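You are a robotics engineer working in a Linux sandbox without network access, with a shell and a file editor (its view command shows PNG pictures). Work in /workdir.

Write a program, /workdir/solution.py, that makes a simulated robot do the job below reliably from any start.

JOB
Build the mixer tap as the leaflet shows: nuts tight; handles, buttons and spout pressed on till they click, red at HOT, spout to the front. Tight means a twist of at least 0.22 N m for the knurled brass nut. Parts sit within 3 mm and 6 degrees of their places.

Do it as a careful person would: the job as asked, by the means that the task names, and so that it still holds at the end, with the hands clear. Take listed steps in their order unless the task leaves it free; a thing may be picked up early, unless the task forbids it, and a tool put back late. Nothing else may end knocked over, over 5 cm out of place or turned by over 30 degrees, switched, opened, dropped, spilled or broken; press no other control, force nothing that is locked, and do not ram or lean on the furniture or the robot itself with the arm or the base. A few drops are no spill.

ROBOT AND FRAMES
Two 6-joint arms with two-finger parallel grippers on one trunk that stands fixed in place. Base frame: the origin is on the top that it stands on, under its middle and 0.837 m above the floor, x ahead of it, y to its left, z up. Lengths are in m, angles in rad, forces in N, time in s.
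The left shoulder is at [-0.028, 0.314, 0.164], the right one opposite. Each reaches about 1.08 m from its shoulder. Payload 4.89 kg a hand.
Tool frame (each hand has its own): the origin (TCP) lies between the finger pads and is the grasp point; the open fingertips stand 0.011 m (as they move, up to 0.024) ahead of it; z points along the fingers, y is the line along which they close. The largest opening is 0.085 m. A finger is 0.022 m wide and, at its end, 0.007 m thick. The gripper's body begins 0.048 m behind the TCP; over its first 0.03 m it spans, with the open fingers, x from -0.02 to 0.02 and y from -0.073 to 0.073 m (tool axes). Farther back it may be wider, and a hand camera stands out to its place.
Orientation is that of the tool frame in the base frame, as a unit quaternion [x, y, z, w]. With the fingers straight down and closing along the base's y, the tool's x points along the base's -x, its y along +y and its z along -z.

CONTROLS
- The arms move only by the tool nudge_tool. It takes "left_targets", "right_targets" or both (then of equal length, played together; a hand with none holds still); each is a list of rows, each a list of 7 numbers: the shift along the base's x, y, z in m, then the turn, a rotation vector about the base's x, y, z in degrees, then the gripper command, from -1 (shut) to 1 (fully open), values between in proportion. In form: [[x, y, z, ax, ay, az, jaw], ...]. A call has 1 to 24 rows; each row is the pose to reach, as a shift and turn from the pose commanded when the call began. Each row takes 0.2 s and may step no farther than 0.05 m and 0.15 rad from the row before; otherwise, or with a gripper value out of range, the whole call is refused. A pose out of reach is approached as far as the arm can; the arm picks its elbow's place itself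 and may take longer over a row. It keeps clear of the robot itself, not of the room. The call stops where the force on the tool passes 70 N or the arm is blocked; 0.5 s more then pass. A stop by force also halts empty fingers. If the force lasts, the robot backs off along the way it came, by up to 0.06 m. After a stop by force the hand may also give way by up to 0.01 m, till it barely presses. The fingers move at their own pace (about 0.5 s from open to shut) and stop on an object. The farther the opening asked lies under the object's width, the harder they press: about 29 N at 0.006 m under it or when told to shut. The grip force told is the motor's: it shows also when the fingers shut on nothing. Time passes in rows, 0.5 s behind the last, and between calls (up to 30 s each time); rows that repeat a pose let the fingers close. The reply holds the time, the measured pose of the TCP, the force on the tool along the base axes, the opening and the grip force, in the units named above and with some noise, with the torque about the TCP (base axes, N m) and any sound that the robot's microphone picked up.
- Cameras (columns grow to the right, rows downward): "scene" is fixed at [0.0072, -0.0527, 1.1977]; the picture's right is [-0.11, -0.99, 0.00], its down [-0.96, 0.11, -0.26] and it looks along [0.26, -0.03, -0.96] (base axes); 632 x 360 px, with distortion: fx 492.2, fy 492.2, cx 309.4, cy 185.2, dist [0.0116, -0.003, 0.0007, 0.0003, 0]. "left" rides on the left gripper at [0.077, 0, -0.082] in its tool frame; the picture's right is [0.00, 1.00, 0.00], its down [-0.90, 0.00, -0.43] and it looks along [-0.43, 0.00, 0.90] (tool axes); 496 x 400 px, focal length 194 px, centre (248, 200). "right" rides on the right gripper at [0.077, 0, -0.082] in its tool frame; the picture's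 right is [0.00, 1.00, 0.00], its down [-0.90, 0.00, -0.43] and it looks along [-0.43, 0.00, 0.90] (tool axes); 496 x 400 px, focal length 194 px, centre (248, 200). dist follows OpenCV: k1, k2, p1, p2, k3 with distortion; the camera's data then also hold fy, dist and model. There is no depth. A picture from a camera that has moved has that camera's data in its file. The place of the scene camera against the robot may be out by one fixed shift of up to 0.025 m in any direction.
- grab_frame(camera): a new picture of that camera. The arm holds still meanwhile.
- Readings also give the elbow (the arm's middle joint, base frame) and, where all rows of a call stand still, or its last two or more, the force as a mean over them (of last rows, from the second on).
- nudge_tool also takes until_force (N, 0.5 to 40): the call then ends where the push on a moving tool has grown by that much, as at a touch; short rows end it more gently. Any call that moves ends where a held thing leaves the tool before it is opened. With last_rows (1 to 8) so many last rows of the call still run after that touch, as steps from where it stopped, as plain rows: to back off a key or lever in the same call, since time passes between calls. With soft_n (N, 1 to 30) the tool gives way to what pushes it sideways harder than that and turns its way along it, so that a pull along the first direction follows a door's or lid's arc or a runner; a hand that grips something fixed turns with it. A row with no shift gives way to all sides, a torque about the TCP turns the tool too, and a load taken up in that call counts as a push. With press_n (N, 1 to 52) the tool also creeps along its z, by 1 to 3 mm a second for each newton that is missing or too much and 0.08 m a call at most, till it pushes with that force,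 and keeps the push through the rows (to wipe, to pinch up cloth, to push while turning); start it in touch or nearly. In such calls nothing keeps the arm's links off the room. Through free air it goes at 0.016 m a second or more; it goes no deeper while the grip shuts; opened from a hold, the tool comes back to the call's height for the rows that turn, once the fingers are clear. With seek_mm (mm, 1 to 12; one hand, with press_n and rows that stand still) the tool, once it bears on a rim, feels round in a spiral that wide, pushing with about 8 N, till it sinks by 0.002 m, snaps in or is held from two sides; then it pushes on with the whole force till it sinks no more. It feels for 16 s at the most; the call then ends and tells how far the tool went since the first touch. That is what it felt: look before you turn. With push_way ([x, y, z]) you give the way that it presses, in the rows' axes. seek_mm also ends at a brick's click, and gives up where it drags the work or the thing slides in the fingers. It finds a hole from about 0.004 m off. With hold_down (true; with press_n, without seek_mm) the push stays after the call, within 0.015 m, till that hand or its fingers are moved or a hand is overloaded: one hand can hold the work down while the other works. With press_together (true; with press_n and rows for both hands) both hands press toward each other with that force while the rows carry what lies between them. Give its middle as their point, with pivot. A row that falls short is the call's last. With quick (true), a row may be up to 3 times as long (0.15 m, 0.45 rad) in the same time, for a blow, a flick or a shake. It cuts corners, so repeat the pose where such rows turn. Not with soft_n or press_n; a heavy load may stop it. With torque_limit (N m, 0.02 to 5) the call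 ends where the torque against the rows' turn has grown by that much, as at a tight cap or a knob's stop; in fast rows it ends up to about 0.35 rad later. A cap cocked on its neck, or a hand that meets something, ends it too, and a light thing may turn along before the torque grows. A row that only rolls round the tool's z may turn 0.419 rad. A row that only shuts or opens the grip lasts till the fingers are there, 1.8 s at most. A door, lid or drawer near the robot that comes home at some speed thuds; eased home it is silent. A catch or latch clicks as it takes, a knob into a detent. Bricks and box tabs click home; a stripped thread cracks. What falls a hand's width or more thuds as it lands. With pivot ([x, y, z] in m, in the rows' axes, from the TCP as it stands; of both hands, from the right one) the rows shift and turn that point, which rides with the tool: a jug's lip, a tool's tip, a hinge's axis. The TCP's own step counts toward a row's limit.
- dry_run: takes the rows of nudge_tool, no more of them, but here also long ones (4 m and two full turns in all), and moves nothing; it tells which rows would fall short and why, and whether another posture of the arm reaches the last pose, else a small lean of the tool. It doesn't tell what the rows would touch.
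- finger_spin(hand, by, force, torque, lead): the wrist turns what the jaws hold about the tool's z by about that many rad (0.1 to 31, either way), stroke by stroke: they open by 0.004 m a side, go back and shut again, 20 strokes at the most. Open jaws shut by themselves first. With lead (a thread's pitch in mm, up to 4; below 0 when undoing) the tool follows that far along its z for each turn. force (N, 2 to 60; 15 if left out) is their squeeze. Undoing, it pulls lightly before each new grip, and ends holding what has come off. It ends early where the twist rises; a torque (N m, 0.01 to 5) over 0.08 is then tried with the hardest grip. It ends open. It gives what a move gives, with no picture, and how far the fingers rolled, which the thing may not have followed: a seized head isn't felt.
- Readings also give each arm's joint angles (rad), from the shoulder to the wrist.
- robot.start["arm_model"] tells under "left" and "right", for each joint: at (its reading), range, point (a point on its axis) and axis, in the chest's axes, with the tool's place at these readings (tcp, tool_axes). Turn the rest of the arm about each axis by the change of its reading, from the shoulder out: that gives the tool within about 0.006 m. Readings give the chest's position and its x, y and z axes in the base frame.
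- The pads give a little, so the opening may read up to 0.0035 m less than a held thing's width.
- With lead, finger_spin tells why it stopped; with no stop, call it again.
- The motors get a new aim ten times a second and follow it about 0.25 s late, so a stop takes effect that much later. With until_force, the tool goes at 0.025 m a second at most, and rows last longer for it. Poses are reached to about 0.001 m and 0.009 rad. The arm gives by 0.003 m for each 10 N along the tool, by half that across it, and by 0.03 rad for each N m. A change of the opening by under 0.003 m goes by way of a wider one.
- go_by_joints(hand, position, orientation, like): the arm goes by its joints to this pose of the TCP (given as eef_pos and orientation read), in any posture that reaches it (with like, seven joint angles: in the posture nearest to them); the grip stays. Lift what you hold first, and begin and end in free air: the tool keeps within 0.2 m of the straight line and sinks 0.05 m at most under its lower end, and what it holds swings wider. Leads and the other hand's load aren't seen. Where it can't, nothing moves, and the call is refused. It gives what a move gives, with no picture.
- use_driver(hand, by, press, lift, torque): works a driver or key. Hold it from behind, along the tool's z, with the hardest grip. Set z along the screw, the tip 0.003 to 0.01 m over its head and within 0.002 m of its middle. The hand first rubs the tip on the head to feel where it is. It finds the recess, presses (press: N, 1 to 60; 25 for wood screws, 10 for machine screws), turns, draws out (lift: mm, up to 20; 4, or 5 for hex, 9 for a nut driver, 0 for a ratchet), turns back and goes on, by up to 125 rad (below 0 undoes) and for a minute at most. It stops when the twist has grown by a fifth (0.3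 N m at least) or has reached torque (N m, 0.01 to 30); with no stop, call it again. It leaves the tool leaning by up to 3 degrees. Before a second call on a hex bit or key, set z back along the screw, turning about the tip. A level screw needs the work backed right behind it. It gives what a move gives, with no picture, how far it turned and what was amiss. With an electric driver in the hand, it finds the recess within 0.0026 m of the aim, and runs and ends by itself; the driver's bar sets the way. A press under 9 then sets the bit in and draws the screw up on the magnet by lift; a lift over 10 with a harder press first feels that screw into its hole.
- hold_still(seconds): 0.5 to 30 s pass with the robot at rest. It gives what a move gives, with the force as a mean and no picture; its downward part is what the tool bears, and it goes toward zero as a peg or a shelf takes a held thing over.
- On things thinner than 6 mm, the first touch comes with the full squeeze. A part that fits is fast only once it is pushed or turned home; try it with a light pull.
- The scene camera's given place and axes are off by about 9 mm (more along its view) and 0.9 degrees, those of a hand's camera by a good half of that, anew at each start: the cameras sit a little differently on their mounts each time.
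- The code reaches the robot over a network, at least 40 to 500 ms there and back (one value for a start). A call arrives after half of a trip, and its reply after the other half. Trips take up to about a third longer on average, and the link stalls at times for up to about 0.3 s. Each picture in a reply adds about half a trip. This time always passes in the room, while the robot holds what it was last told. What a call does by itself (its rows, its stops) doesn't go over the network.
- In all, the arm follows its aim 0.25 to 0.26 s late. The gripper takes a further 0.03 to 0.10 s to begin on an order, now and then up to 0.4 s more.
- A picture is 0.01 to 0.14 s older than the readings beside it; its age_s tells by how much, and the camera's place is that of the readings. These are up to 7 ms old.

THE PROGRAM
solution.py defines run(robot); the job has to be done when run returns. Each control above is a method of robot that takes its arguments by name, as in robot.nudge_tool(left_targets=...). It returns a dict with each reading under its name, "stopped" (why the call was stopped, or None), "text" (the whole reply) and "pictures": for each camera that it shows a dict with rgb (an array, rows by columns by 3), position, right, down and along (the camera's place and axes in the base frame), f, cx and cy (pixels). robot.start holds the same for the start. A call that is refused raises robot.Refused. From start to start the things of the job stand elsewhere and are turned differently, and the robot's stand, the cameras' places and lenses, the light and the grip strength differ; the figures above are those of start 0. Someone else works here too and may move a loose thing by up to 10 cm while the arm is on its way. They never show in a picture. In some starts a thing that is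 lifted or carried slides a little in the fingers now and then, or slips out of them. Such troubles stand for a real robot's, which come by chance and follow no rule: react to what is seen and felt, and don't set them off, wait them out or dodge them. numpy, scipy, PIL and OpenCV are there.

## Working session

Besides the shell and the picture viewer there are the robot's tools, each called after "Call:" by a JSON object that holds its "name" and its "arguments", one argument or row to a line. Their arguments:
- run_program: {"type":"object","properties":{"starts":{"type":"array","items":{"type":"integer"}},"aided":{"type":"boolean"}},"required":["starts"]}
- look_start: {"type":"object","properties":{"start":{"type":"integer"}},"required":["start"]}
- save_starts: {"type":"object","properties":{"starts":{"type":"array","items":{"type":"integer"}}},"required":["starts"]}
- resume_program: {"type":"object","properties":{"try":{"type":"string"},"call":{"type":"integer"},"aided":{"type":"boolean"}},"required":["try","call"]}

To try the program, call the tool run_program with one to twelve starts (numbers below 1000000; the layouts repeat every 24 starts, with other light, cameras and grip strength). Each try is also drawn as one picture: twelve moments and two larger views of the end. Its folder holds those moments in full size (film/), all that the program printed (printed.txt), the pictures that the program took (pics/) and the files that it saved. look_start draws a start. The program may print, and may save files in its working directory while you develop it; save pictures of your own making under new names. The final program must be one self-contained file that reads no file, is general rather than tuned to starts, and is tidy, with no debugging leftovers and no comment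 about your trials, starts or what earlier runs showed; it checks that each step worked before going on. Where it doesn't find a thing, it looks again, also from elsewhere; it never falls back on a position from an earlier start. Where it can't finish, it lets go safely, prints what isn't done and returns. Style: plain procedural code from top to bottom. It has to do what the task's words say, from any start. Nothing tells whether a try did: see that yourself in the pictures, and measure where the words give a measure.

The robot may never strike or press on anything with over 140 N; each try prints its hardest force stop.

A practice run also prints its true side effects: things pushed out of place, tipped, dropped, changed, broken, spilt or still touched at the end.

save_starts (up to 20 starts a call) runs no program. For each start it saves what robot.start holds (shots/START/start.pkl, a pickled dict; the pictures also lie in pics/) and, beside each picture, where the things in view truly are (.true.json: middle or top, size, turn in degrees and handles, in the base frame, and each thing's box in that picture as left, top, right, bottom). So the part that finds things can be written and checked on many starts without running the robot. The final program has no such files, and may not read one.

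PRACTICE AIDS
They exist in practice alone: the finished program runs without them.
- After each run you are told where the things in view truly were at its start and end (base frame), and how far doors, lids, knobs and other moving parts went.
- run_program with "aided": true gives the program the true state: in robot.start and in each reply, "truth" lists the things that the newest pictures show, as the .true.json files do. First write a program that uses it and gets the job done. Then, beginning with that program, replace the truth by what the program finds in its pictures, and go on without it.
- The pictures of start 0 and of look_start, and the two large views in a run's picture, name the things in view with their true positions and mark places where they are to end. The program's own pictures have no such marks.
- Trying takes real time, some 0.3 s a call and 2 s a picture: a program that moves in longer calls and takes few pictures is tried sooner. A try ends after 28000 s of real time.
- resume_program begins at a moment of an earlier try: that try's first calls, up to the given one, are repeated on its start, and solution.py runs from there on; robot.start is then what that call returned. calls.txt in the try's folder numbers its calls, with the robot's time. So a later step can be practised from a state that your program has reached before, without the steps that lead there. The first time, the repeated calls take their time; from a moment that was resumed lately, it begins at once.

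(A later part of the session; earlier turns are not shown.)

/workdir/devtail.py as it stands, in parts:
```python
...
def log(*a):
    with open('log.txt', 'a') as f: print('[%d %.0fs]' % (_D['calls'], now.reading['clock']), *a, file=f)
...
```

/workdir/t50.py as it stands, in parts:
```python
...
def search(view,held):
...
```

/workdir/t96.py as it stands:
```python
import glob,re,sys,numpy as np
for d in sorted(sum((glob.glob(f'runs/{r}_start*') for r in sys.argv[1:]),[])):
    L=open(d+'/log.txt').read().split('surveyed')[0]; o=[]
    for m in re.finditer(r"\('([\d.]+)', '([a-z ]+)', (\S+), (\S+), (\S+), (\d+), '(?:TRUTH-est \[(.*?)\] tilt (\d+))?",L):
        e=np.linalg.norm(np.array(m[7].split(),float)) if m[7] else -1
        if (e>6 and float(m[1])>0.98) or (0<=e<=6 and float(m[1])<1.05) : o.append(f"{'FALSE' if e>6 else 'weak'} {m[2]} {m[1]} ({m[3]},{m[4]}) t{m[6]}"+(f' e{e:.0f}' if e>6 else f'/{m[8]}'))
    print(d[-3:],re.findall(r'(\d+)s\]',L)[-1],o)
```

```bash
cd /workdir && cat src/z_run.py devtail.py build.sh flow.py
```

```text
def begin(robot):
    now.robot, now.reading, now.busy = robot, robot.start, "left"
    now.load, now.plan, now.lost_at = None, None, None
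    now.clicked, now.clicks = False, 0  # whether a click was heard of late; the clicks less the pops
    now.aim = {hand: pose_of(hand) for hand in HANDS}
    now.jaw = {hand: FULL_OPENING for hand in HANDS}
    now.mount = {hand: np.zeros(6) for hand in HANDS}
    now.tray, now.tap, now.loose, now.tint = None, [], [], {}
    now.failed, now.mirages, now.chance = [], [], np.random.default_rng(0)
    now.leaflet, now.side_wall = leaflet_block(np.array([0.49, -0.2, 0]), 0.7), NEAREST_SIDE_WALL


def free_hand(keep_load):
    """Takes the hand up out of the work; a load that is not to be kept is put aside."""
    hand = now.busy
    if not now.load and now.jaw[hand] == 0:
        set_jaw(hand, max(width_of(hand) + RELEASE, 0.03))
    lift_clear(hand)
    if now.load and not (keep_load and now.plan.to_seat):
        put_aside(hand)


def persist(step, *arguments):
    """Tries a step till it works, freeing the hand and looking about before each new try."""
    for attempt in range(12):
        try:
            if attempt:
                free_hand(attempt % 3)
                look_for_lost()
            return step(*arguments)
        except (Trouble, ArithmeticError, LookupError, ValueError, cv2.error) as trouble:
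            last = trouble
    raise Trouble(last)


def do_step(kind, station):
    if not fitted(kind, station) and missing(kind) and not now.load:
        look_on_station(kind, station)
    if not fitted(kind, station):
        fit_part(kind, station)
    press_sprung_parts()
    check_seated(kind, station)
    if kind == "nut":
        tighten(station)
        check_seated(kind, station)


def clear_hands():
    free_hand(False)
    park(now.busy)


def run(robot):
    begin(robot)
    to_do = list(STEPS)
    try:
        persist(survey)
        while to_do:
            persist(do_step, *to_do[0])
            to_do.pop(0)
        print("The tap is built.")
    except Trouble as trouble:
        print(f"Stopped, as {trouble}. Not done:", ", ".join(f"{kind} {STATION_NAMES[station]}" for kind, station in to_do))
    try:
        persist(clear_hands)
    except Trouble as trouble:
        print(f"The hands are not clear, as {trouble}.")


# ---- development only
import pickle, time as _time
np.set_printoptions(precision=4, suppress=True, linewidth=200)
_D = dict(n=0, score=0, calls=0, t0=_time.time())
def log(*a):
    with open('log.txt', 'a') as f: print('[%d %.0fs]' % (_D['calls'], now.reading['clock']), *a, file=f)
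_call = call; _LIMIT = 2150; _INJECT = False
_T = Trouble
class Trouble(Exception):
    def __init__(s, *a): Exception.__init__(s, *a); log('TROUBLE', *a)
def call(name, **kw):
    if now.reading['clock'] > _LIMIT: raise SystemError('time is up')
    r = _call(name, **kw); _D['calls'] += 1; _D['last'] = r
    h = kw.get('hand') or kw.get('camera') or ('left' if 'left_targets' in kw else 'right')
    if name == 'grab_frame' or kw.get('seconds') == 0.5: return r
    opt = {k: v for k, v in kw.items() if not k.endswith('_targets')}
    extra = {k: str(v)[:260] for k, v in r.items() if not k.startswith(('left_', 'right_', 'chest', 'head ', 'left joints', 'right joints')) and k not in ('text', 'clock', 'truth', 'pictures') and v is not None}
    extra = {k: v for k, v in extra.items() if not k.startswith('stopped in')}
    if 'stopped' in extra: extra['stopped'] = extra['stopped'].replace("the force on the tool changed by as much as was asked; the commanded pose now lies on the row's line, as far along as the tool got", 'touch')
    if 'reach' in r['text'] or name == 'dry_run': extra['text'] = ' | '.join(l for l in r['text'].split('\n') if 'reach' in l)[:300]
    R = now.reading
    log('   .', name[:5], h, len(kw.get(h + '_targets', [])), opt or '', np.round(np.array(R[h + '_eef_pos']) * 1000, 1), 'F', R[h + '_wrist_force'], 'w', R[h + '_grip_width'], ('foot %s' % _mm(held_part(h).origin - min((level(p.origin) for p in now.tap[1:4]), key=lambda o: length(o - held_part(h).origin))) if now.load and ('until_force' in kw or 'press_n' in kw) else ''), 'T %.2f' % R[h + '_torque'][2] if _D.get('tight') else '', extra or '')
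    return r
_take_view = take_view
def take_view(hand):
    v = _take_view(hand); r = _D['last']; _D['n'] += 1
    d = dict(r['pictures'][hand]); d['truth'] = r.get('truth'); d['read'] = {k: x for k, x in now.reading.items() if k not in ('pictures', 'truth')}
    d['mount'] = now.mount.get(hand); d['robot'] = v.robot; d['held'] = [(p.kind, p.origin, p.axes) for p in v.held]
    d['tint'] = dict(now.tint); d['leaflet'] = now.leaflet; d['ntap'] = len(now.tap); d['mounts'] = dict(now.mount)
    d['things'] = [(p.kind, p.origin, p.axes) for p in things()]
    v.name = f"s{_D['n']:03d}_{hand}"; v.truth = d['truth']
    pickle.dump(d, open(v.name + '.pkl', 'wb')); log('   view', v.name)
    return v
_KIND={'orange seal':'seal','valve cartridge':'cartridge','bell cover':'cover','riser pipe':'riser','coil spring':'spring','black collar':'collar','knurled brass nut':'nut','cross handle':'handle','swan neck':'spout','mixer body':'plate'}
def _mm(v): return np.round(np.array(v) / MM, 1)
def _truth(p, views=None):
    T = [t for t in (sum((v.truth or [] for v in views), []) if views else _D.get('truth')) or [] if _KIND.get(t['name'], t['name']) == p.kind]
    if not T: return ''
    t = min(T, key=lambda t: length(middle_of(p) - t['centre']))
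    return 'TRUTH-est %s tilt %s yaw %s' % (_mm(t['centre'] - middle_of(p)), t['tilt'], t['yaw'])
def _wrap(name, before=None, after=None):
    f = globals()[name]
    def g(*a, **k):
        m = before(*a, **k) if before else None
        r = f(*a, **k)
        if after: after(r, m, *a, **k)
        return r
    globals()[name] = g
_wrap('check_seated', after=lambda r, m, k, s: log('PLACED', k, _truth(fitted(k, s))))
_wrap('shows_seated', after=lambda r, m, v, k, s: log('shows_seated', r, k, len(v), 'score %.2f' % _D['score'], 'dz %.1f' % ((_D['fit'][0].origin[2] - fitted(k, s).origin[2]) / MM), 'col %.2f' % _D.get('col', 0)))
_wrap('press_home', before=lambda h, o: log('press_home'))
_wrap('topple_seal', before=lambda h, t, w: log('TOPPLE', w))
_wrap('shifted_load', after=lambda r, m, v: r and log('SHIFTED', _mm(r.origin - now.load.origin), np.round(turn_between(now.load.axes, r.axes) / DEG, 1)))
_wrap('twist_on', after=lambda r, m, h, a: log('   twist %.2f' % r))
_wrap('set_down', before=lambda h, t, o: log('SET DOWN', now.load.kind, _mm(t)))
_wrap('take_view', after=lambda r, m, h: _D.update(truth=r.truth))
_wrap('fit_part', before=lambda k, s: log('=====', k, s))
_wrap('tighten', before=lambda s: (_D.update(tight=1), log('===== tighten', s)), after=lambda r, m, s: _D.update(tight=0))
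_wrap('views_round', before=lambda p: log('LOOK ROUND', _mm(p)))
_wrap('survey', before=lambda *a: log('SURVEY'), after=lambda r, m, *a: log('surveyed'))
def _brief(p): return (p.kind, *np.round(middle_of(p) / MM).astype(int).tolist(), int(tilt_of(p.axes) / DEG))
_wrap('find_parts', after=lambda r, m, v, k, c, w: len(now.loose) + len(now.tap) > 21 - c and log('found', len(v), [('%.2f' % s, *_brief(p), _truth(p, v)) for s, p in r[:3]]))
_wrap('take_stock', after=lambda r, m, v, b, p=None: log('stock', [_brief(p) for p in now.loose + now.tap[:1]], 'missing', [k for k in RESTS if missing(k)]) or p is not None and now.loose and log('nearest', *[(_brief(q), _truth(q, v)) for q in [min(now.loose, key=lambda q: length(level(middle_of(q) - p)))]]))
_wrap('take', before=lambda p: log('plan', p.part.kind, p.hand, 'lean %.0f' % (p.grip[0] / DEG), _mm(p.grip[1:]), 'open %.0f' % (p.opening / MM), 'tilt %.0f' % (tilt_of(p.part.axes) / DEG), _mm(p.part.origin), 'world %.0f' % (np.arcsin(-p.tool[2, 0]) / DEG), '%.0f' % (np.arcsin(-p.last_tool[2, 0]) / DEG), 'seat' if p.to_seat else ('RELAY', _mm(p.last_tcp))), after=lambda r, m, p: log('load', _mm(now.load.origin), now.load.axes[:, 2], 'w %.1f' % (width_of(p.hand) / MM)))
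_wrap('perched', after=lambda r, m, v, k, s: log('PERCHED', r and (_brief(r), _truth(r, v))))
_wrap('put_aside', before=lambda h: log('PUT ASIDE'))
_wrap('refit_tray', before=lambda v: now.tray, after=lambda r, m, v: (not r or m is not now.tray) and log('TRAY', r, _mm(now.tray.origin - m.origin)))
_wrap('fit', after=lambda r, m, *a, **k: _D.update(score=r[1], fit=r[0]))
_wrap('colour_match', after=lambda r, m, v, p: _D.update(col=r) or len(v) == 1 and log('  colour %.2f score %.2f' % (r, _D['score']), p.kind))
_wrap('look_closer', after=lambda r, m, h, p: log('closer', _mm(r.origin - p.part.origin), _truth(r)))
_wrap('refit_load', before=lambda v: now.load, after=lambda r, m, v: log('refit_load', r, _mm(now.load.origin - m.origin), 'turn', np.round(turn_between(m.axes, now.load.axes) / DEG, 1), _truth(held_part(v.hand))))
_wrap('refit_tap', before=lambda v: now.tap[0], after=lambda r, m, v: log('refit_tap %.2f' % _D['score'], _mm(now.tap[0].origin - m.origin), '%.2f' % (turn_between(m.axes, now.tap[0].axes)[2] / DEG)))
_wrap('guide_at', after=lambda r, m, v, s: log('guide %.2f' % _D['score'], r.kind, 'top-socket', _mm(level(r.origin + r.axes[:, 2] * r.shape.height - now.tap[s].origin)), _truth(r), 'sealshows %s' % seal_shows([v], now.tap[s]) if r.kind == 'socket' and not fitted('nut', s) else ''))
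_wrap('lower_onto', after=lambda r, m, h, t, g, s: log('seated foot', _mm(held_part(h).origin - level(now.tap[s].origin)), 'clicked', now.clicked))
_wrap('plan_turning', after=lambda r, m, n: log('turning', r[0], 'lean %.0f' % (np.arcsin(-r[2][0][2, 0]) / DEG), len(r[1]) * 10 - 10))
_look_again = look_again
def _guard(name):
    f = globals()[name]
    def g(*a):
        import traceback
        try: return f(*a)
        except (ArithmeticError, LookupError, ValueError, cv2.error): log('Error CAUGHT', traceback.format_exc()); raise
    globals()[name] = g
for _n in ('do_step', 'free_hand', 'look_for_lost', 'survey'): _guard(_n)
_wrap('drag', before=lambda p: log('DRAG', _brief(p.part), _mm(p.shift)))
_ODDS = {'seal': .05, 'cartridge': .2, 'riser': .3, 'nut': .08, 'cover': .15, 'handle': .22, 'red button': .25, 'blue button': .2, 'spring': .4, 'collar': .3, 'spout': .5}
_play = play
def play(hand, path, **o):
    if now.load and _D.get('inject') and not o and len(path) > 6 and now.plan.to_seat:
        _D['inject'] = False; k = int(_D['rng'].integers(1, min(len(path) - 2, 16)))
        rows = rows_for(hand, path[:k + 2])
        for row in rows[hand + '_targets'][k:]: row[6] = (width_of(hand) + 0.012) / 0.085 * 2 - 1
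        log('INJECT', now.load.kind, _mm(path[k][0] + path[k][1] @ now.load.origin)); call('nudge_tool', **rows); now.aim[hand] = path[k + 1]
        path = [path[k + 1]] * 2
    return _play(hand, path, **o)
def _arm(k, s):
    if 'rng' not in _D: _D['rng'] = np.random.default_rng(int(abs(now.mount['left']).sum() * 1e4))
    if _D.get('armed') != (k, s): _D['armed'] = (k, s); _D['inject'] = _INJECT and _D['rng'].random() < _ODDS[k]
_wrap('fit_part', before=_arm)
_centre = centre_stem; _SHARE = 0.6
def centre_stem(hand):
    if _D['centre']: log('centre_stem'); _centre(hand); log('centred')
def _pre(s): _D['centre'] = bool(_D['rng'].random() < _SHARE); log('CENTRE', _D['centre'])
_wrap('plan_turning', after=lambda r, m, n: _D.update(turning=r))
def _ecc(r, m, s):
    hand, tcps, tools = _D['turning']; foot = fitted('nut', s).origin; out = []; c = foot + 0.014 * UP
    come_down(hand, foot + tcps[0], tools[0])
    def feel():
        set_jaw(hand, 0); tcp, tool = pose_of(hand); o = []
        for k in (1, -1):
            play(hand, [(tcp + k * 0.0011 * tool[:, 1], tool)] * 3); p, R = pose_of(hand)
            o += [dot(p - c, R[:, 1]) / MM, dot(force_on(hand), R[:, 1])]
        play(hand, [(tcp, tool)]); set_jaw(hand, 0.0444); return o
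    for a in (0, min((len(tcps) - 1) * 10, 90)):
        if a: play(hand, [(foot + turn(-UP * x * DEG) @ tcps[0], turn(-UP * x * DEG) @ tools[0]) for x in np.linspace(0, a, 13)[1:]])
        start = now.aim[hand]; n = feel(); play(hand, [(start[0] + 0.0155 * UP, start[1])] * 2); t = feel(); play(hand, [start] * 2)
        log('FEEL', s, a, 'nut', np.round(n, 2), 'stem', np.round(t, 2)); out.append((t[0] + t[2] - n[0] - n[2]) / 2)
    log('ECC', s, _D['centre'], np.round(out, 2), '%.2f' % length(np.array(out))); lift_clear(hand)
_wrap('tighten', before=_pre, after=_ecc)
_run = run
def run(robot):
    import traceback
    try: _run(robot); log('END')
    except Exception: log(traceback.format_exc()); print('CRASH')
#!/bin/bash
# ./build.sh [dev]
cat src/[a-z]_*.py > solution.py
if [ "$1" = dev ]; then cat devtail.py >> solution.py; fi
python3 -m py_compile solution.py && wc -l solution.py
# whole flow on a kinematic stand-in with stubbed vision:  python3 flow.py "range(0,14)"
import sys,pickle,time,glob,os
G={}; exec(compile(open('solution.py').read(),'solution.py','exec'),G); globals().update({k:v for k,v in G.items() if k!='__name__'})
RUNS=sorted(glob.glob('runs/02[56]_*')); load=lambda f:pickle.load(open(f,'rb'))
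class Fake:
    Refused=KeyboardInterrupt
    def __init__(s,start): s.r={k:v for k,v in start.items() if k not in('pictures','truth')}; s.start=dict(s.r); s.t=0; s.calls=0; s.turn=0; s.w=0
    def grab_frame(s,camera):
        tcp,tool=pose_of(camera); A=tool@np.array([[0,1,0],[-.9,0,-.43],[-.43,0,.9]]).T
        return dict(pictures={camera:dict(rgb=np.zeros((400,496,3),np.uint8),right=A[:,0],down=A[:,1],along=A[:,2],position=tcp+tool@[.077,0,-.082],f=193.5,cx=248,cy=200)})
    def hold_still(s,seconds): s.t+=seconds; s.calls+=1; return s.r
    def nudge_tool(s,**kw):
        h='left' if 'left_targets' in kw else 'right'; rows=np.array(kw[h+'_targets']); assert len(rows)<=24
        d=np.diff(np.vstack([np.zeros(7),rows]),axis=0); assert length(d[:,:3]).max()<=0.05 and length(d[:,3:6]).max()*DEG<=(0.45 if 'quick' in kw else 0.15),(length(d[:,:3]).max(),length(d[:,3:6]).max()*DEG)
        s.r=dict(s.r); s.r['stopped']=None; s.r['heard']=None; s.r['text']=''; s.r[h+'_torque']=[0,0,0.3*(s.turn>1080)]; row=rows[-1].copy()
        if 'torque_limit' in kw:
            s.turn+=abs(row[5])
            if s.turn>1080: row=rows[0].copy(); s.r['stopped']='torque'; s.r[h+'_torque']=[0,0,kw['torque_limit']]
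        p=np.array(s.r[h+'_eef_pos'])+row[:3]; R=turn(row[3:6]*DEG)@Rotation.from_quat(s.r[h+'_orientation']).as_matrix()
        if now.load and kw.get('until_force',9)<=3.5 and row[2]<0:
            f=p+R@now.load.origin; z=SEATS[now.load.kind][1] if stack_under(f) else float(ground_height(f))
            if f[2]<z: p[2]+=z-f[2]; s.r['stopped']='touch'; s.r['heard']='snap' if now.load.kind in CLICKING and stack_under(f) else None; s.pop=now.load.kind=='spout'
        if getattr(s,'pop',0) and not now.load and row[2]>0.02: s.pop=0; s.r['heard']='pop'; s.left=14
        if 'press_n' in kw and kw['press_n']>20 and getattr(s,'left',0):
            s.left-=2
            if not s.left: s.r['heard']='snap'
        q=joints_for(h,p,R); assert not np.isnan(q[0]),(p,R)
        s.r[h+'_eef_pos']=p; s.r[h+'_orientation']=Rotation.from_matrix(R).as_quat(); s.r[h+'_joint angles']=np.insert(q,2,0)
        w=(rows[-1,6]+1)/2*0.085; s.r[h+'_grip_width']=w if w>0.001 else s.w
        s.t+=0.7+(max(len(rows)*.2,length(rows[-1,:3])/0.025) if 'until_force' in kw else len(rows)*.2); s.calls+=1; s.r['clock']=s.t; return s.r
G['fit']=lambda v,p,*a,**k:(p,0.8); G['slide']=lambda v,p,*a,**k:p; G['sureness']=lambda *a:1.3; G['look_again']=lambda *a:None
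G['colour_match']=lambda *a:0.8; G['right_way_up']=lambda v,p,*a:(p,0.8)
G['pickle']=SimpleNamespace(dump=lambda *a:0); G['open']=lambda f,m:open(f'/tmp/flow{os.getpid()}.txt' if f=='log.txt' else '/dev/null',m)
_t,_n=G['take'],G['tighten']
def tk(p): F.w=GRIPS[hold_for(p.part)][0]; _t(p)
def tn(s): F.w=0.035; F.turn=0; _n(s)
G['shows_seated']=lambda *a:True; G['seal_shows']=lambda *a:True
G['take'],G['tighten']=tk,tn; G['_INJECT']=False
for i in eval(sys.argv[1]):
    X=load(f'cache/things{i}.pk'); n=int(RUNS[i].split('start')[1])%24; F=Fake(load(f'shots/{n}/start.pkl')); t0=time.time()
    def sv(*a):
        if now.tap: return
        G['look_over']('right'); G['look_over']('left'); now.leaflet=X[-1]; P=[thing(*x) for x in X[:-1]]; now.tray,now.tap,now.loose=P[0],P[1:5],P[5:]; now.side_wall=max(.55,now.tray.origin[1]+1)
    G['survey']=sv; lf=f'/tmp/flow{os.getpid()}.txt'; open(lf,'w'); G['run'](F); L=open(lf).read(); os.rename(lf,f'/tmp/flow_{i}.txt')
    print(i,n,'sim %d calls %d cpu %d'%(F.t,F.calls,time.time()-t0),len(now.tap)-4,[l[-70:] for l in L.split('\n') if 'TROUBLE' in l][:6],L[L.index('Traceback'):][-(500 if i<2 else 100):] if 'Traceback' in L else '',flush=True)
```

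```bash
cd /workdir && cat src/e_move.py && grep -n "def sureness" -B25 -A22 src/h_find.py
```

```text
# ---------------------------------------------------------------- moving

PARKED = {"left": joints_for("left", np.array([0.27, 0.33, 0.28]), pointing(-90 * DEG)),
          "right": np.array([-2.9, 0.1, 1.5, 1.6, np.pi / 2, 0])}
GIVE = 0.0003  # how far the arm yields to a newton along the tool
DOWN = [0, 0, -1]


def call(name, **arguments):
    try:
        reply = getattr(now.robot, name)(**arguments)
    except now.robot.Refused as refusal:
        raise Trouble(f"the robot refused a move: {refusal}")
    if "left_eef_pos" in reply:
        now.reading = reply
    for sound in re.findall("snap|click|pop", str(reply.get("heard"))):
        now.clicks, now.clicked = now.clicks + (-1 if sound == "pop" else 1), now.clicked or sound != "pop"
    return reply


def pose_of(hand):
    return np.array(now.reading[hand + "_eef_pos"]), Rotation.from_quat(now.reading[hand + "_orientation"]).as_matrix()


def joints_of(hand):
    return np.delete(now.reading[hand + "_joint angles"], 2)


def width_of(hand):
    return float(np.clip(now.reading[hand + "_grip_width"], 0, FULL_OPENING))


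def held_part(hand):
    tcp, tool = pose_of(hand)
    return shifted(now.load, tcp, tool)


def rows_for(hand, path):
    start, axes = now.aim[hand]
    jaw = now.jaw[hand] / FULL_OPENING * 2 - 1
    return {hand + "_targets": [np.concatenate([tcp - start, turn_between(axes, tool) / DEG, [jaw]]).tolist() for tcp, tool in path]}


def force_on(hand):
    return np.array(now.reading[hand + "_wrist_force"])


def toward(start, end, share):
    return start[0] + (end[0] - start[0]) * share, turn(turn_between(start[1], end[1]) * share) @ start[1]


def aim_after(hand, path, arrived, options):
    """The pose that the robot now aims at. It isn't told, so in free air the reckoning is drawn toward the readings."""
    (tcp, tool), force = pose_of(hand), force_on(hand)
    if "press_n" in options:
        return level(path[-1][0]) + (tcp - GIVE * force) * UP, path[-1][1]
    if arrived:
        share = 0.35 if length(tcp - path[-1][0]) < 0.0018 else 0.7
        return toward(path[-1], (tcp, tool), share * (length(force) < 2.5 and "torque_limit" not in options))
    if "until_force" in options:
        way = path[-1][0] - now.aim[hand][0]
        return toward(now.aim[hand], path[-1], dot(tcp - now.aim[hand][0], way) / (dot(way, way) + 1e-12))
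    return tcp, tool


def is_at(hand, pose):
    tcp, tool = pose_of(hand)
    return length(tcp - pose[0]) < 0.006 and length(turn_between(tool, pose[1])) < 0.06


def check_grip(hand, reply):
    """Raises Trouble where the load is gone, or where the fingers have closed on a thinner part of it, by which it hangs."""
    tcp, tool = pose_of(hand)
    if width_of(hand) < 0.004 or "left the tool" in str(reply["stopped"]):
        now.load, now.lost_at = None, level(tcp)
        raise Trouble("a part slipped out of the fingers")
    if width_of(hand) < now.plan.least_width:
        now.load, now.plan.least_width, now.plan.to_seat = shifted(now.load, -tool[2] * 0.7 * now.load.shape.height), 0, False
        raise Trouble("a part has slid in the fingers")


def play(hand, path, **options):
    """Takes the tool through these poses. Tells whether it came to the last one."""
    while path:
        near = list(itertools.takewhile(lambda pose: length(turn_between(now.aim[hand][1], pose[1])) < 2.15, path[:24]))
        reply = call("nudge_tool", **rows_for(hand, near), **options)
        if not (options or reply["stopped"] or is_at(hand, near[-1])):
            call("hold_still", seconds=1.0)
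        arrived = not reply["stopped"] and is_at(hand, near[-1])
        now.aim[hand] = aim_after(hand, near, arrived, options)
        if now.load:
            check_grip(hand, reply)
        if not arrived:
            return False
        path = path[len(near):]
    return True


def straight(hand, tcp, tool=None, step=0.04, **options):
    start = now.aim[hand]
    end = tcp, start[1] if tool is None else tool
    count = max(1, int(np.ceil(max(length(tcp - start[0]) / step, length(turn_between(start[1], end[1])) / 0.12))))
    return play(hand, [toward(start, end, k / count) for k in range(1, count + 1)], **options)


def stay(hand, rows=1, **options):
    return play(hand, [now.aim[hand]] * rows, **options)


def press(hand, push, pose=None):
    play(hand, [pose or now.aim[hand]] * 6, press_n=float(push), push_way=DOWN)


def ease_off(hand):
    """Shifts the aim till the hand bears on nothing."""
    straight(hand, now.aim[hand][0] + GIVE * force_on(hand) * [0.5, 0.5, 1])


def set_jaw(hand, width):
    now.jaw[hand] = min(width, FULL_OPENING)
    stay(hand, 2)


def between(hand, stops, step, turn_step):
    """Postures from stop to stop, evenly by the joints, with the tool going no more than a step each time."""
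    postures = [stops[0]]
    for start, end in zip(stops, stops[1:]):
        tcp, tool = tool_pose(hand, np.linspace(start, end, 9))
        turns = Rotation.from_matrix(tool[1:] @ tool[:-1].transpose(0, 2, 1)).magnitude()
        count = int(np.ceil(8 * max(length(np.diff(tcp, axis=0)).max() / step, turns.max() / turn_step) - 0.02))
        postures += list(np.linspace(start, end, count + 1)[1:])
    return np.array(postures)


def lowest_clear(hand, tcp, tool):
    """The lowest place, at or over this one, from which the hand can travel; else the one with the most room."""
    places = tcp + np.arange(0, 0.24, 0.008)[:, None] * UP
    postures = joints_for(hand, places, np.broadcast_to(tool, (len(places), 3, 3)))
    postures = postures[np.cumsum(np.isnan(postures[:, 0])) == 0]
    if not len(postures):
        return tcp
    gaps = travel_gaps(hand, postures)
    return places[(gaps.min(0) - (gaps[:-1] < 0).any(0)).argmax()]


def at_height(hand, joints, height):
    tcp, tool = tool_pose(hand, joints)
    moved = joints_for(hand, level(tcp) + max(height, tcp[2]) * UP, tool)
    return joints if np.isnan(moved[0]) else moved


def low_ways(hand, start, goal, needed):
    """Ways from the start to the goal that rise only where something asks for it, the lowest first."""
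    tcps, tools = tool_pose(hand, between(hand, [start, goal], 0.024, 0.11))
    bow, ways = np.sin(np.linspace(0, np.pi, len(tcps)))[:, None] * unit(np.cross(UP, tcps[-1] - tcps[0])), []
    for bulge in (0, 0.05, -0.05):
        places, low = level(tcps) + bulge * bow + tcps[[0, -1], 2].min() * UP, np.ones(len(tcps), bool)
        while low.any() and places[:, 2].max() < 0.4:
            postures = joints_for(hand, places[low], tools[low])
            low[low] = np.isnan(postures[:, 0]) | (travel_gaps(hand, np.nan_to_num(postures)) < needed + 0.002).any(0)
            places[low, 2] += 0.01
        places[:, 2] = (places[:, 2] - np.maximum(cdist(level(places), level(places)) - 0.03, 0)).max(1)
        postures = joints_for(hand, places, tools)
        if not low.any() and (abs(np.diff(postures, axis=0)) < 0.6).all():
            ways.append((places[:, 2].mean() + 0.1 * abs(bulge), [start, *postures, goal]))
    return [stops for _, stops in sorted(ways, key=lambda way: way[0])]


def high_ways(hand, start, goal):
    """Ways from the start to the goal: straight ones from low to high, then by turns roundabout ones and ones with the arm drawn in."""
    least, chance = min(tool_pose(hand, joints)[0][2] for joints in (start, goal)), np.random.default_rng(0)
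    for attempt in range(160):
        roundabout = attempt > 10
        height = chance.uniform(least, 0.34) if roundabout else least + 0.025 * attempt
        ends = np.array([at_height(hand, joints, height) for joints in (start, goal)])
        if roundabout and attempt % 2:
            middles, shoulder = ends + chance.uniform(0, 0.4, (2, 1)) * (ends[::-1] - ends), chance.uniform(-0.7, 0.1)
            middles[:, 1:5] = shoulder, np.pi / 2 - shoulder, np.pi / 2, np.pi / 2
        else:
            aside = roundabout * chance.normal(0, [0.2, 0.15, 0.2, 0.2, 0.1, 0.6])
            middles = [at_height(hand, np.clip(ends.mean(0) + aside, JOINT_LOW + 0.01, JOINT_HIGH - 0.01), height)]
        yield [start, ends[0], *middles, ends[1], goal]


def route(hand, start, goal):
    """Postures to pass on a clear way from the start to the goal. A load is carried low, so that it would not fall far."""
    ample = travel_gaps(hand, np.array([start, goal])).min(1, keepdims=True) - 0.003
    for needed in (ample, np.minimum(ample, 0.005)):
        for stops in itertools.chain(low_ways(hand, start, goal, needed) if now.load else [], high_ways(hand, start, goal)):
            if all((travel_gaps(hand, between(hand, stops, step, step * 9)) >= needed).all() for step in (0.05, 0.013)):
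                return stops
    raise Trouble(f"there is no clear way for the {hand} arm")


def lift_clear(hand):
    tcp, tool = now.aim[hand]
    top = lowest_clear(hand, tcp, tool)
    if top[2] > tcp[2]:
        straight(hand, top, step=0.025)


def travel(hand, goal):
    lift_clear(hand)
    start = joints_for(hand, *now.aim[hand])
    stops = route(hand, joints_of(hand) if np.isnan(start[0]) else start, goal)
    if not play(hand, list(zip(*tool_pose(hand, between(hand, stops, 0.036 if now.load else 0.044, 0.12)[1:])))):
        raise Trouble(f"the {hand} arm was held up on its way")


def go(hand, tcp, tool):
    """Takes the hand to this pose, or as near over it as it can travel."""
    if now.busy != hand:
        park(other(hand))
        now.busy = hand
    top = lowest_clear(hand, tcp, tool)
    goal = joints_for(hand, top, tool)
    if np.isnan(goal[0]) or travel_gaps(hand, goal[None])[:-1].min() < 0:
        raise Trouble(f"the {hand} arm does not get there")
    travel(hand, goal)


def home_in(hand, tcp, tool):
    """Aims at a pose close by again and again, till the hand rests in it as nearly as the arm's play allows."""
    for _ in range(4):
        play(hand, [(tcp, tool)] * 2)
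        if length((pose_of(hand)[0] - tcp) * [1, 1, 0.4]) < 0.0005:
            return


def come_down(hand, tcp, tool):
    """Lowers the hand to this pose, feeling for things in the way."""
    for above in (0.009, 0):
        if not straight(hand, tcp + above * UP, tool, step=0.004, until_force=5):
            raise Trouble("something is in the way of the hand")
    home_in(hand, tcp, tool)


def park(hand):
    goal = PARKED[hand].copy()
    if hand == "right":
        goal[5] = np.clip(joints_of(hand)[5], -2.5, 2.5)
    if abs(joints_of(hand) - goal).max() > 0.1:
        travel(hand, goal)
234-        (part,), score = fit(views, [part], [EX, EY], [UP], others, (3, *blurs))
235-        choices.append((score, part))
236-    (free,), score = fit(views, [part], [EX, EY, UP], [*part.axes.T[:2], *spins], others, blurs)
237-    choices.append((score - 0.04, upended(free) if part.kind in REVERSIBLE and free.axes[2, 2] < 0 else free))
238-    if max(abs(part.axes[2, 2]), abs(free.axes[2, 2])) > np.cos(20 * DEG):
239-        axes = turn(UP * bearing(free.axes[:, 0])) if spins else np.eye(3)
240-        origin = level(middle_of(free) - axes @ part.shape.middle)
241-        upright = thing(part.kind, origin + support_height(part.kind, origin) * UP, axes)
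242-        choices.append(right_way_up(views, upright, others, blurs[-3:])[::-1])
243-    score, part = max(choices, key=lambda choice: choice[0])
244-    return part, score
245-
246-
247-def overlap(part, others):
248-    """Whether the part would reach into any of the others."""
249-    points = balls_of([part])[:, :3]
250-    points = np.vstack([points, (points + middle_of(part)) / 2])
251-    return any(inside(other.shape, (points - other.origin) @ other.axes, 0.0015).mean() > 0.04
252-               or other.kind == part.kind and length(middle_of(other) - middle_of(part)) < 0.016 for other in others)
253-
254-
255-def times_doubted(part):
256-    return sum(each.kind == part.kind and length(middle_of(each) - middle_of(part)) < 0.015 for each in now.mirages)
257-
258-
259:def sureness(views, part, score):
260-    """Over 1 where the edges and the colour speak for the part and it can be where it seems to be."""
261-    edges, colour = LEAST_LIKENESS[part.kind]
262-    balls, dots = balls_of([part]), now.tap[0].origin + np.array([RED_DOT, BLUE_DOT]) @ now.tap[0].axes.T
263-    clearances = balls[:, 2] - balls[:, 3] - ground_height(balls[:, :3])
264-    if np.percentile(clearances, 2) < -0.0045 or part.kind in ON_PEDESTALS and length(level(dots - middle_of(part))).min() < 0.008:
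265-        return 0.0
266-    floats = clearances.min() > 0.0035 and ball_gap(balls[None, :, :3], balls[:, 3], balls_of(things()))[0] > 0.006
267-    remote = max(min(length(level(middle_of(part) - slab.origin)) for slab in (now.tray, now.tap[0])) - 0.25, 0)
268-    odds = 0.6 ** floats * 0.85 ** times_doubted(part) * 0.95 ** (tilt_of(part.axes) > 125 * DEG) * (1 - 0.7 * remote)
269-    return odds * score / edges * min(1, colour_match(views, part) / colour) ** 2
270-
271-
272-def candidates(views, kind, count, where, tilt, yaws):
273-    """Likely poses of parts that rest with this tilt and one of these headings, each with its sureness."""
274-    heights = support_height(kind, CELLS)
275-    poses = [resting(kind, tilt * DEG, yaw) for yaw in yaws]
276-    maps, found = np.array([edge_map(views, pose, where, heights) for pose in poses]), []
277-    guesses = [(poses[maps[:, cell[0], cell[1]].argmax()], cell) for cell in peaks(maps.max(0), count + 12, 0.015)]
278-    guesses = [shifted(pose, CELLS[cell] + heights[cell] * UP - level(middle_of(pose))) for pose, cell in guesses]
279-    guesses = [guess for guess in guesses if not overlap(guess, things())
280-               and colour_match(best_views(views, middle_of(guess)), guess) > 0.5 * LEAST_LIKENESS[kind][1]]
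281-    for guess in guesses[:count + 2]:
```

```bash
cd /workdir && d=$(ls -d runs/040_*start732*); grep -n "TOPPLE" $d/log.txt | head -30; n=$(grep -n "TOPPLE" $d/log.txt | head -1 | cut -d: -f1); sed -n "$((n-8)),$((n+30))p" $d/log.txt | cut -c1-210
```

```text
232:[198 321s] TOPPLE [-0.0973 -0.9953  0.    ]
239:[204 330s] TOPPLE [-0.2417 -0.9703  0.    ]
247:[211 340s] TOPPLE [ 0.9103 -0.414   0.    ]
254:[217 348s] TOPPLE [0.7504 0.661  0.    ]
262:[224 358s] TOPPLE [-0.1315 -0.9913  0.    ]
348:[305 470s] TOPPLE [ 0.8978 -0.4404  0.    ]
356:[312 480s] TOPPLE [ 0.9798 -0.2002  0.    ]
364:[319 490s] TOPPLE [0.9957 0.0923 0.    ]
372:[326 500s] TOPPLE [ 0.6549 -0.7557  0.    ]
380:[333 510s] TOPPLE [ 0.993  -0.1179  0.    ]
466:[414 622s] TOPPLE [ 0.9641 -0.2656  0.    ]
474:[421 633s] TOPPLE [0.5941 0.8044 0.    ]
488:[434 651s] TOPPLE [ 0.9852 -0.1711  0.    ]
606:[542 809s] TOPPLE [ 0.7703 -0.6377  0.    ]
614:[549 819s] TOPPLE [ 0.4392 -0.8984  0.    ]
622:[556 829s] TOPPLE [-0.9921  0.1254  0.    ]
630:[563 839s] TOPPLE [0.1105 0.9939 0.    ]
638:[570 849s] TOPPLE [ 0.3202 -0.9473  0.    ]
724:[651 960s] TOPPLE [ 0.8868 -0.4622  0.    ]
732:[658 970s] TOPPLE [-0.1012  0.9949  0.    ]
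[191 312s]    . nudge left 4 {'until_force': 5} [322.  -51.9 108.8] F [0.0, -0.5, 0.2] w 0.0175 foot [ 0.4 -0.5 68.3]  
[192 314s]    . nudge left 4 {'until_force': 3.5} [322.2 -51.  100.7] F [-1.2, 0.9, -0.7] w 0.0175 foot [ 0.6  0.4 60.2]  
[193 315s]    . nudge left 2  [321.4 -51.6 100.3] F [-0.1, 0.4, 0.5] w 0.0175   
[194 316s]    . nudge left 2  [321.3 -51.8 100.2] F [-0.9, -0.1, 2.1] w 0.0175   
[195 317s]    . nudge left 2  [322.1 -52.4 100.7] F [-0.3, -1.1, 3.5] w 0.0175   
[196 318s]    . nudge left 2  [322.1 -52.3 100.7] F [-0.5, -0.9, 3.2] w 0.0175   
[197 319s]    . nudge left 17 {'until_force': 3.5} [321.6 -51.7 100.4] F [-0.2, -0.8, 0.4] w 0.0175 foot [ 0.2  0.  59.9]  {'stopped': 'stopped in row 4 (left hand): touch'}
[198 321s]    . nudge left 6 {'press_n': 14.0, 'push_way': [0, 0, -1]} [322.1 -51.9  99.3] F [-0.8, 1.1, 13.9] w 0.0175 foot [ 0.8 -0.5 58.8]  
[198 321s] TOPPLE [-0.0973 -0.9953  0.    ]
[199 322s]    . nudge left 2  [321.4 -50.9 103.5] F [-0.2, 0.6, -0.2] w 0.0175   
[200 323s]    . nudge left 4  [324.  -32.7 104.4] F [-0.8, -0.3, -0.9] w 0.0175   
[201 325s]    . nudge left 4 {'until_force': 3} [324.3 -33.   96.6] F [-0.1, -0.2, -0.1] w 0.0175 foot [ 2.9 18.5 56.1]  {'stopped': 'stopped in row 4 (left hand): touch'}
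[202 326s]    . nudge left 3  [323.4 -51.8 101.9] F [0.4, -0.1, -1.6] w 0.0175   
[203 328s]    . nudge left 19 {'until_force': 3.5} [322.7 -51.1 100.1] F [-0.6, -0.5, -0.4] w 0.0175 foot [ 1.3  0.5 59.6]  {'stopped': 'stopped in row 5 (left hand): touch'}
[204 330s]    . nudge left 6 {'press_n': 14.0, 'push_way': [0, 0, -1]} [323.2 -52.2  99.5] F [-0.1, 0.9, 11.3] w 0.0175 foot [ 1.9 -0.8 59. ]  
[204 330s] TOPPLE [-0.2417 -0.9703  0.    ]
[205 331s]    . nudge left 2  [322.6 -51.5 104. ] F [1.2, 0.1, 0.3] w 0.0175   
[206 332s]    . nudge left 4  [326.6 -35.2 103.8] F [-0.4, 0.7, -1.2] w 0.0175   
[207 334s]    . nudge left 4 {'until_force': 3} [327.2 -33.2  96.9] F [0.6, -0.6, -0.6] w 0.0175 foot [ 5.8 18.3 56.4]  
[208 335s]    . nudge left 11 {'until_force': 3} [324.1 -37.8  97.2] F [1.3, 0.4, 0.3] w 0.0175 foot [ 2.7 13.7 56.7]  {'stopped': 'stopped in row 5 (left hand): touch'}
[209 336s]    . nudge left 3  [321.5 -50.3 102.2] F [-0.2, 0.6, 0.1] w 0.0175   
[210 338s]    . nudge left 20 {'until_force': 3.5} [320.8 -51.3  99.8] F [-0.1, 0.5, 0.3] w 0.0175 foot [-0.8 -0.1 59.3]  {'stopped': 'stopped in row 5 (left hand): touch'}
[211 340s]    . nudge left 6 {'press_n': 14.0, 'push_way': [0, 0, -1]} [321.6 -52.2  99.6] F [-0.5, 0.4, 14.0] w 0.0175 foot [ 0.1 -1.1 59.1]  
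[211 340s] TOPPLE [ 0.9103 -0.414   0.    ]
[212 341s]    . nudge left 2  [321.9 -50.7 103.8] F [-0.7, 0.3, -0.3] w 0.0175   
[213 342s]    . nudge left 4  [305.7 -43.6 103.3] F [0.3, -0.5, -0.8] w 0.0175   
[214 344s]    . nudge left 4 {'until_force': 3} [304.8 -44.4  96.5] F [1.1, 0.5, 1.2] w 0.0175 foot [-16.8   6.9  56. ]  {'stopped': 'stopped in row 4 (left hand): touch'}
[215 345s]    . nudge left 3  [320.7 -51.4 101.8] F [0.3, 0.4, 0.4] w 0.0175   
[216 347s]    . nudge left 20 {'until_force': 3.5} [321.2 -52.3  99.7] F [-0.3, -0.3, 0.9] w 0.0175 foot [-0.4 -1.1 59.2]  {'stopped': 'stopped in row 5 (left hand): touch'}
[217 348s]    . nudge left 6 {'press_n': 14.0, 'push_way': [0, 0, -1]} [322.3 -52.7  99.4] F [-1.1, -0.4, 13.1] w 0.0175 foot [ 0.9 -1.5 58.9]  
[217 348s] TOPPLE [0.7504 0.661  0.    ]
[218 349s]    . nudge left 2  [321.9 -51.7 104.7] F [1.0, -0.1, -0.4] w 0.0175   
[219 351s]    . nudge left 4  [308.1 -63.  102.4] F [-0.8, 0.5, 0.0] w 0.0175   
[220 352s]    . nudge left 3 {'until_force': 3} [308.3 -63.   96.6] F [0.2, 0.8, -0.2] w 0.0175 foot [-13.3 -11.5  56.1]  
[221 354s]    . nudge left 11 {'until_force': 3} [311.8 -59.5  98.3] F [-0.6, -1.5, 0.7] w 0.0175 foot [-9.8 -8.  57.8]  {'stopped': 'stopped in row 5 (left hand): touch'}
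[222 355s]    . nudge left 3  [321.3 -51.2 103.8] F [-0.1, -0.3, -0.4] w 0.0175   
[223 356s]    . nudge left 20 {'until_force': 3.5} [321.9 -52.3  99.8] F [0.3, 0.4, 0.3] w 0.0175 foot [ 0.4 -0.7 59.3]  {'stopped': 'stopped in row 4 (left hand): touch'}
[224 358s]    . nudge left 6 {'press_n': 14.0, 'push_way': [0, 0, -1]} [322.2 -52.9  99.5] F [-0.5, 0.4, 14.3] w 0.0175 foot [ 0.9 -1.5 59. ]  
[224 358s] TOPPLE [-0.1315 -0.9913  0.    ]
```

```bash
cd /workdir && d=$(ls -d runs/040_*start732*); python3 - <<E
import re,glob
for f in sorted(glob.glob('runs/0[34]*/log.txt')):
    L=open(f).read().split('\n')
    idx=[i for i,l in enumerate(L) if 'TOPPLE' in l]
    if idx: print(f)
    for i in idx:
        out=[L[i][-28:]]
        for l in L[i+3:i+8]:
            m=re.search(r'F (\[.*?\]).*foot (\[.*?\])(.*)',l)
            if m and 'press' not in l: out.append(re.sub(' +',' ',m.group(2))+('T'+re.search(r'row (\d+)',m.group(3)).group(1) if 'row' in m.group(3) else ''))
        print('  ',*out)
E
```

```text
runs/040_start732/log.txt
   LE [-0.0973 -0.9953  0.    ] [ 2.9 18.5 56.1]T4 [ 1.3 0.5 59.6]T5
   LE [-0.2417 -0.9703  0.    ] [ 5.8 18.3 56.4] [ 2.7 13.7 56.7]T5 [-0.8 -0.1 59.3]T5
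   LE [ 0.9103 -0.414   0.    ] [-16.8 6.9 56. ]T4 [-0.4 -1.1 59.2]T5
   OPPLE [0.7504 0.661  0.    ] [-13.3 -11.5 56.1] [-9.8 -8. 57.8]T5 [ 0.4 -0.7 59.3]T4
   LE [-0.1315 -0.9913  0.    ] [ 2.6 17.6 57. ] [ 2.2 11.5 58.1]T5 [ 1.3 -0. 59.2]T6
   LE [ 0.8978 -0.4404  0.    ] [-15.1 9.4 56.5] [-7. 4. 56.4]T7 [ 0.7 0.3 58.8]T4
   LE [ 0.9798 -0.2002  0.    ] [-16.8 3.8 56. ] [-8.8 2.3 56.5]T6 [-0.1 0.4 58.9]T4
   OPPLE [0.9957 0.0923 0.    ] [-17.5 -2.5 56.4] [-10.7 -2.7 56.9]T6 [ 0.8 -0.8 59.1]T5
   LE [ 0.6549 -0.7557  0.    ] [-10.8 13. 56.7] [-5.3 4.8 56.6]T7 [-0.3 -1.1 58.8]T4
   LE [ 0.993  -0.1179  0.    ] [-17.3 1.9 57. ] [-9.4 1. 56.4]T6 [-0.3 -0. 58.8]T5
   LE [ 0.9641 -0.2656  0.    ] [-17.4 5.5 55.9] [-8. 2.7 57.4]T7 [-0.4 0.3 57.7]T6
   OPPLE [0.5941 0.8044 0.    ] [-10.3 -13.7 56.7] [-6.7 -9.1 57.2]T5 [ 0.4 0.2 58.1]T4
   LE [ 0.9852 -0.1711  0.    ] [-15.9 3.5 56.4] [-9.4 2.3 56.9]T6 [ 0.2 -0.1 57.7]T4
   LE [ 0.7703 -0.6377  0.    ] [-13.6 11. 56.9] [-7.6 6.4 56.7]T6 [-0.3 -0.4 59.8]T4
   LE [ 0.4392 -0.8984  0.    ] [-7.9 16.2 56.8] [-5.3 8.4 56.2]T7 [-1.1 -1.1 59.3]T4
   LE [-0.9921  0.1254  0.    ] [18.1 -2.3 57.2] [13.4 -2. 57.7]T5 [-0. -1.2 59.3]T5
   OPPLE [0.1105 0.9939 0.    ] [ -2.3 -17.5 57.6] [ -1.8 -13.6 57.6]T5 [ 1.2 -1.2 59.3]T5
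   LE [ 0.3202 -0.9473  0.    ] [-4.8 16.7 57.2] [-2.2 9. 56.8]T7 [-0.5 -0.5 59.9]T3
   LE [ 0.8868 -0.4622  0.    ] [-14.6 8.3 58.2] [-9.1 4.5 58. ]T6 [-1. -0.8 59.4]T4
   LE [-0.1012  0.9949  0.    ] [ 1.8 -18.8 56.5] [-0.4 1.1 56.9] [ 0. -0.2 47.8]T14
```

```bash
cd /workdir && cat src/i_look.py && sed -n 281,320p src/h_find.py && grep -n "LEAST_LIKENESS =" -A4 src/h_find.py && python3 t96.py 038 039 040 | cut -c1-200 | tail -30
```

```text
# ---------------------------------------------------------------- keeping track of things

def loose(kind):
    return [part for part in now.loose if part.kind == kind]


def missing(kind):
    """How many parts of this kind are still to be fitted and have no known place."""
    wanted = sum(step[0] == kind for step in STEPS)
    return wanted - sum(part.kind == kind for part in things() + [now.load] * bool(now.load))


def moved_with(parts, before, after):
    return [shifted(part, after.origin - before.origin, after.axes @ before.axes.T, before.origin) for part in parts]


def refit_tap(views):
    """Follows the tap where it has slid a little. Tells whether it is there."""
    tap = slide(views, now.tap, [EX, EY], 0.005)
    tap, score = fit(views, tap, [EX, EY], [UP], blurs=(2, 1, 0.7))
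    if score > 0.4:
        now.tap = tap
    return score > 0.4


def refit_tray(views):
    """Follows the tray, and what lies on it, where it has clearly slid. Tells whether it is there."""
    before = fit(views, [now.tray], [], blurs=(0.7,))[1]
    (tray,), score = fit(views, slide(views, [now.tray], [EX, EY], 0.008), [EX, EY], [UP], blurs=(3, 1.5, 1, 0.7))
    if score > max(before + 0.08, 0.3):
        now.loose = [moved_with([part], now.tray, tray)[0] if on_slab(now.tray, middle_of(part)) else part for part in now.loose]
        now.tray = tray
    return max(before, score) > 0.3


def take_stock(views, bar, place=None):
    """Measures anew the loose parts that the views show, all or those near a place, and takes in missing ones that are surer than the bar.

    Away from the place the bar is higher. Gives the hunches: what looks like a missing part, but not surely enough.
    """
    def is_near(part):
        return place is None or length(level(middle_of(part) - place)) < 0.1

    sight, hunches = sum(cell_worth(view) for view in views), []
    for part in now.loose:
        middle = middle_of(part)
        if at_cells(sight, middle[None])[0] > 1.2 and is_near(part):
            now.loose, near = without(now.loose, part), best_views(views, middle)
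            sure, part = likeliest_rest(near, *measure(near, part, things()))
            now.loose += [part] * bool(sure > 0.9)
    open_top = (room_gap(CELLS + 0.01 * UP) > 0) & (length(CELLS[..., None, :] - trunk_balls()[[0, 4, 8], :3]).min(-1) > 0.08)
    for kind in filter(missing, RESTS):
        found = [(sure - (bar if is_near(part) else 1.2), part) for sure, part in find_parts(views, kind, missing(kind), (sight > 0.3) & open_top)]
        found.sort(key=lambda pair: -pair[0])
        now.loose += [part for surplus, part in found if surplus > 0][:missing(kind)]
        hunches += [part for surplus, part in found if surplus <= 0][:3]
    return hunches


def survey(earlier=()):
    """Looks over the whole top with both hands' cameras, then closely at each hunch.

    The first time, it also finds how the cameras sit, and the leaflet.
    """
    views = {hand: look_over(hand) for hand in ([now.busy] if now.load else ["right", "left"])}
    if not now.tint:
        points, tint = [], {}
        for hand in HANDS:
            now.mount[hand], matched = calibrate(views[hand])
            tint[hand] = counter_tint([correct_view(view, now.mount[hand]) for view in views[hand]])
            points.append(matched)
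        now.tint, now.leaflet = tint, find_leaflet(np.vstack(points))
    views = sum(views.values(), list(earlier))
    if not now.tray or not refit_tray(views):
        now.tray = find_tray(views)
    if not now.tap:
        now.side_wall = max(NEAREST_SIDE_WALL, min(now.tray.origin[1], now.leaflet[0][1] - 0.2) + SIDE_WALL_TO_TRAY)
        now.tap = find_body(views)
    elif not refit_tap(best_views(views, now.tap[0].origin)):
        now.tap = moved_with(now.tap, now.tap[0], find_body(views)[0])
    for hunch in take_stock(views, 1.0):
        close = views_round(middle_of(hunch)) if missing(hunch.kind) else []
        if close:
            take_stock(close, 0.9, middle_of(hunch))


def look_again(place, views):
    """Takes stock of a place by these views of it; if a thing is then missing, looks over the whole top."""
    near = lambda part, reach: length(level(part.origin - place)) < reach
    if views and (not near(now.tray, 0.2) or refit_tray(views)) and (not near(now.tap[0], 0.15) or refit_tap(views)):
        take_stock(views, 0.97, place)
        if not any(map(missing, RESTS)):
            return
    survey(views)


def view_from(hand, tcp, tool):
    """A view from this pose, or from as near over it as there is room."""
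    go(hand, tcp, tool)
    return take_view(hand)


def views_from(hand, tcp, tool):
    """The view from this pose in a list, which is empty if the hand does not get there."""
    try:
        return [view_from(hand, tcp, tool)]
    except Trouble:
        lift_clear(now.busy)
        return []


def views_round(place, count=4):
    """Views of a place from several sides, by whichever hand gets there."""
    views, yaws = [], bearing(now.aim[now.busy][1][:, 0]) + np.pi + np.array([0, 90, 180, 270, 45, 135, 225, 315]) * DEG
    for hand, (back, height), yaw in itertools.product([now.busy] + [other(now.busy)] * (not now.load), [(0.04, 0.15), (0.09, 0.2)], yaws):
        tcp, tool = level(place) - back * heading(yaw) + max(height, place[2] + 0.08) * UP, pointing(yaw)
        joints = joints_for(hand, tcp, tool)[None]
        if len(views) < count and joints[0, 2] > 0.6 and room_for(hand, joints, FULL_OPENING, [])[0] > 0.015:
            views += views_from(hand, tcp, tool)
    return views
    for guess in guesses[:count + 2]:
        near = best_views(views, middle_of(guess))
        part, score = measure(near, guess, things())
        found.append((sureness(near, part, score), part))
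    return found


def find_parts(views, kind, count, where):
    """What may be parts of this kind in these cells, each with its sureness, the surest first; the search ends with so many sure ones."""
    if kind in COLOURS:
        where = where & (maximum_filter(np.max([colour_map(views, kind, height) for height in (0.008, 0.017, 0.026)], 0), 5) > 0.3)
    searches = [(where, tilt, np.arange(0, 360, step) * DEG) for tilt, step in RESTS[kind]]
    if kind in ("riser", "spout", "handle"):
        yaws = {"riser": [0], "spout": range(0, 360, 90), "handle": range(0, 90, 15)}[kind]
        searches.insert(0, (where & on_slab(now.tray, CELLS), 0, bearing(now.tray.axes[:, 0]) + np.array(yaws) * DEG))
    found, doubtful = [], where
    for cells, tilt, yaws in searches:
        found += candidates(views, kind, count, cells & doubtful, tilt, yaws)
        chosen = []
        for sure, part in sorted(found, key=lambda pair: -pair[0]):
            if sure > 0.7 and not overlap(part, things() + [part for _, part in chosen]):
                chosen.append((sure, part))
        if len(chosen) >= count and chosen[count - 1][0] > 1.1:
            doubtful = np.any([(length(level(CELLS - middle_of(part))) < 0.025) & (sure < 1.3 or is_lying(part)) for sure, part in chosen[:count]], 0)
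        if not doubtful.any():
            break
    return chosen


def likeliest_rest(views, part, score):
    """The part with its sureness; for a lying one, another way to rest at its place if that is surer."""
    sure = sureness(views, part, score)
    rivals = find_parts(views, part.kind, 1, length(level(CELLS - middle_of(part))) < 0.018) if is_lying(part) else []
    return rivals[0] if rivals and rivals[0][0] > sure + 0.04 else (sure, part)
29:LEAST_LIKENESS = {"seal": (0.6, 0.4), "red button": (0.6, 0.3), "blue button": (0.5, 0.25), "nut": (0.58, 0.3), "cartridge": (0.45, 0.35),
30-                  "collar": (0.55, 0.25), "riser": (0.46, 0.35), "spout": (0.45, 0.5), "handle": (0.39, 0.6), "spring": (0.44, 0.65),
31-                  "cover": (0.42, 0.7)}  # of a part's edges and of its colour
32-
33-
490 87 ['FALSE cover 1.06 (429,236) t0 e329']
492 97 []
493 101 ['FALSE cover 1.01 (436,232) t0 e351']
494 148 []
496 106 []
497 99 []
600 93 []
602 85 []
603 83 []
604 81 []
611 83 []
615 104 []
618 96 []
619 85 []
620 83 []
621 93 ['FALSE cover 1.26 (435,228) t105 e423', 'FALSE cover 1.07 (319,-77) t105 e187']
622 94 []
623 81 []
721 86 []
725 86 []
726 257 ['weak cover 0.99 (194,-473) t13/15', 'FALSE cover 1.00 (311,-529) t114 e131', 'weak cover 0.82 (193,-473) t15/15', 'FALSE cover 1.13 (285,-207) t28 e282', 'weak cover 0.97 (193,-473) t15/15']
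727 84 []
728 88 []
729 89 []
730 96 ['weak cover 1.03 (506,-224) t0/0']
732 84 []
733 80 []
734 82 []
736 88 []
737 82 ['FALSE cover 1.22 (433,-61) t105 e313', 'FALSE cover 1.05 (418,-144) t105 e239']
```

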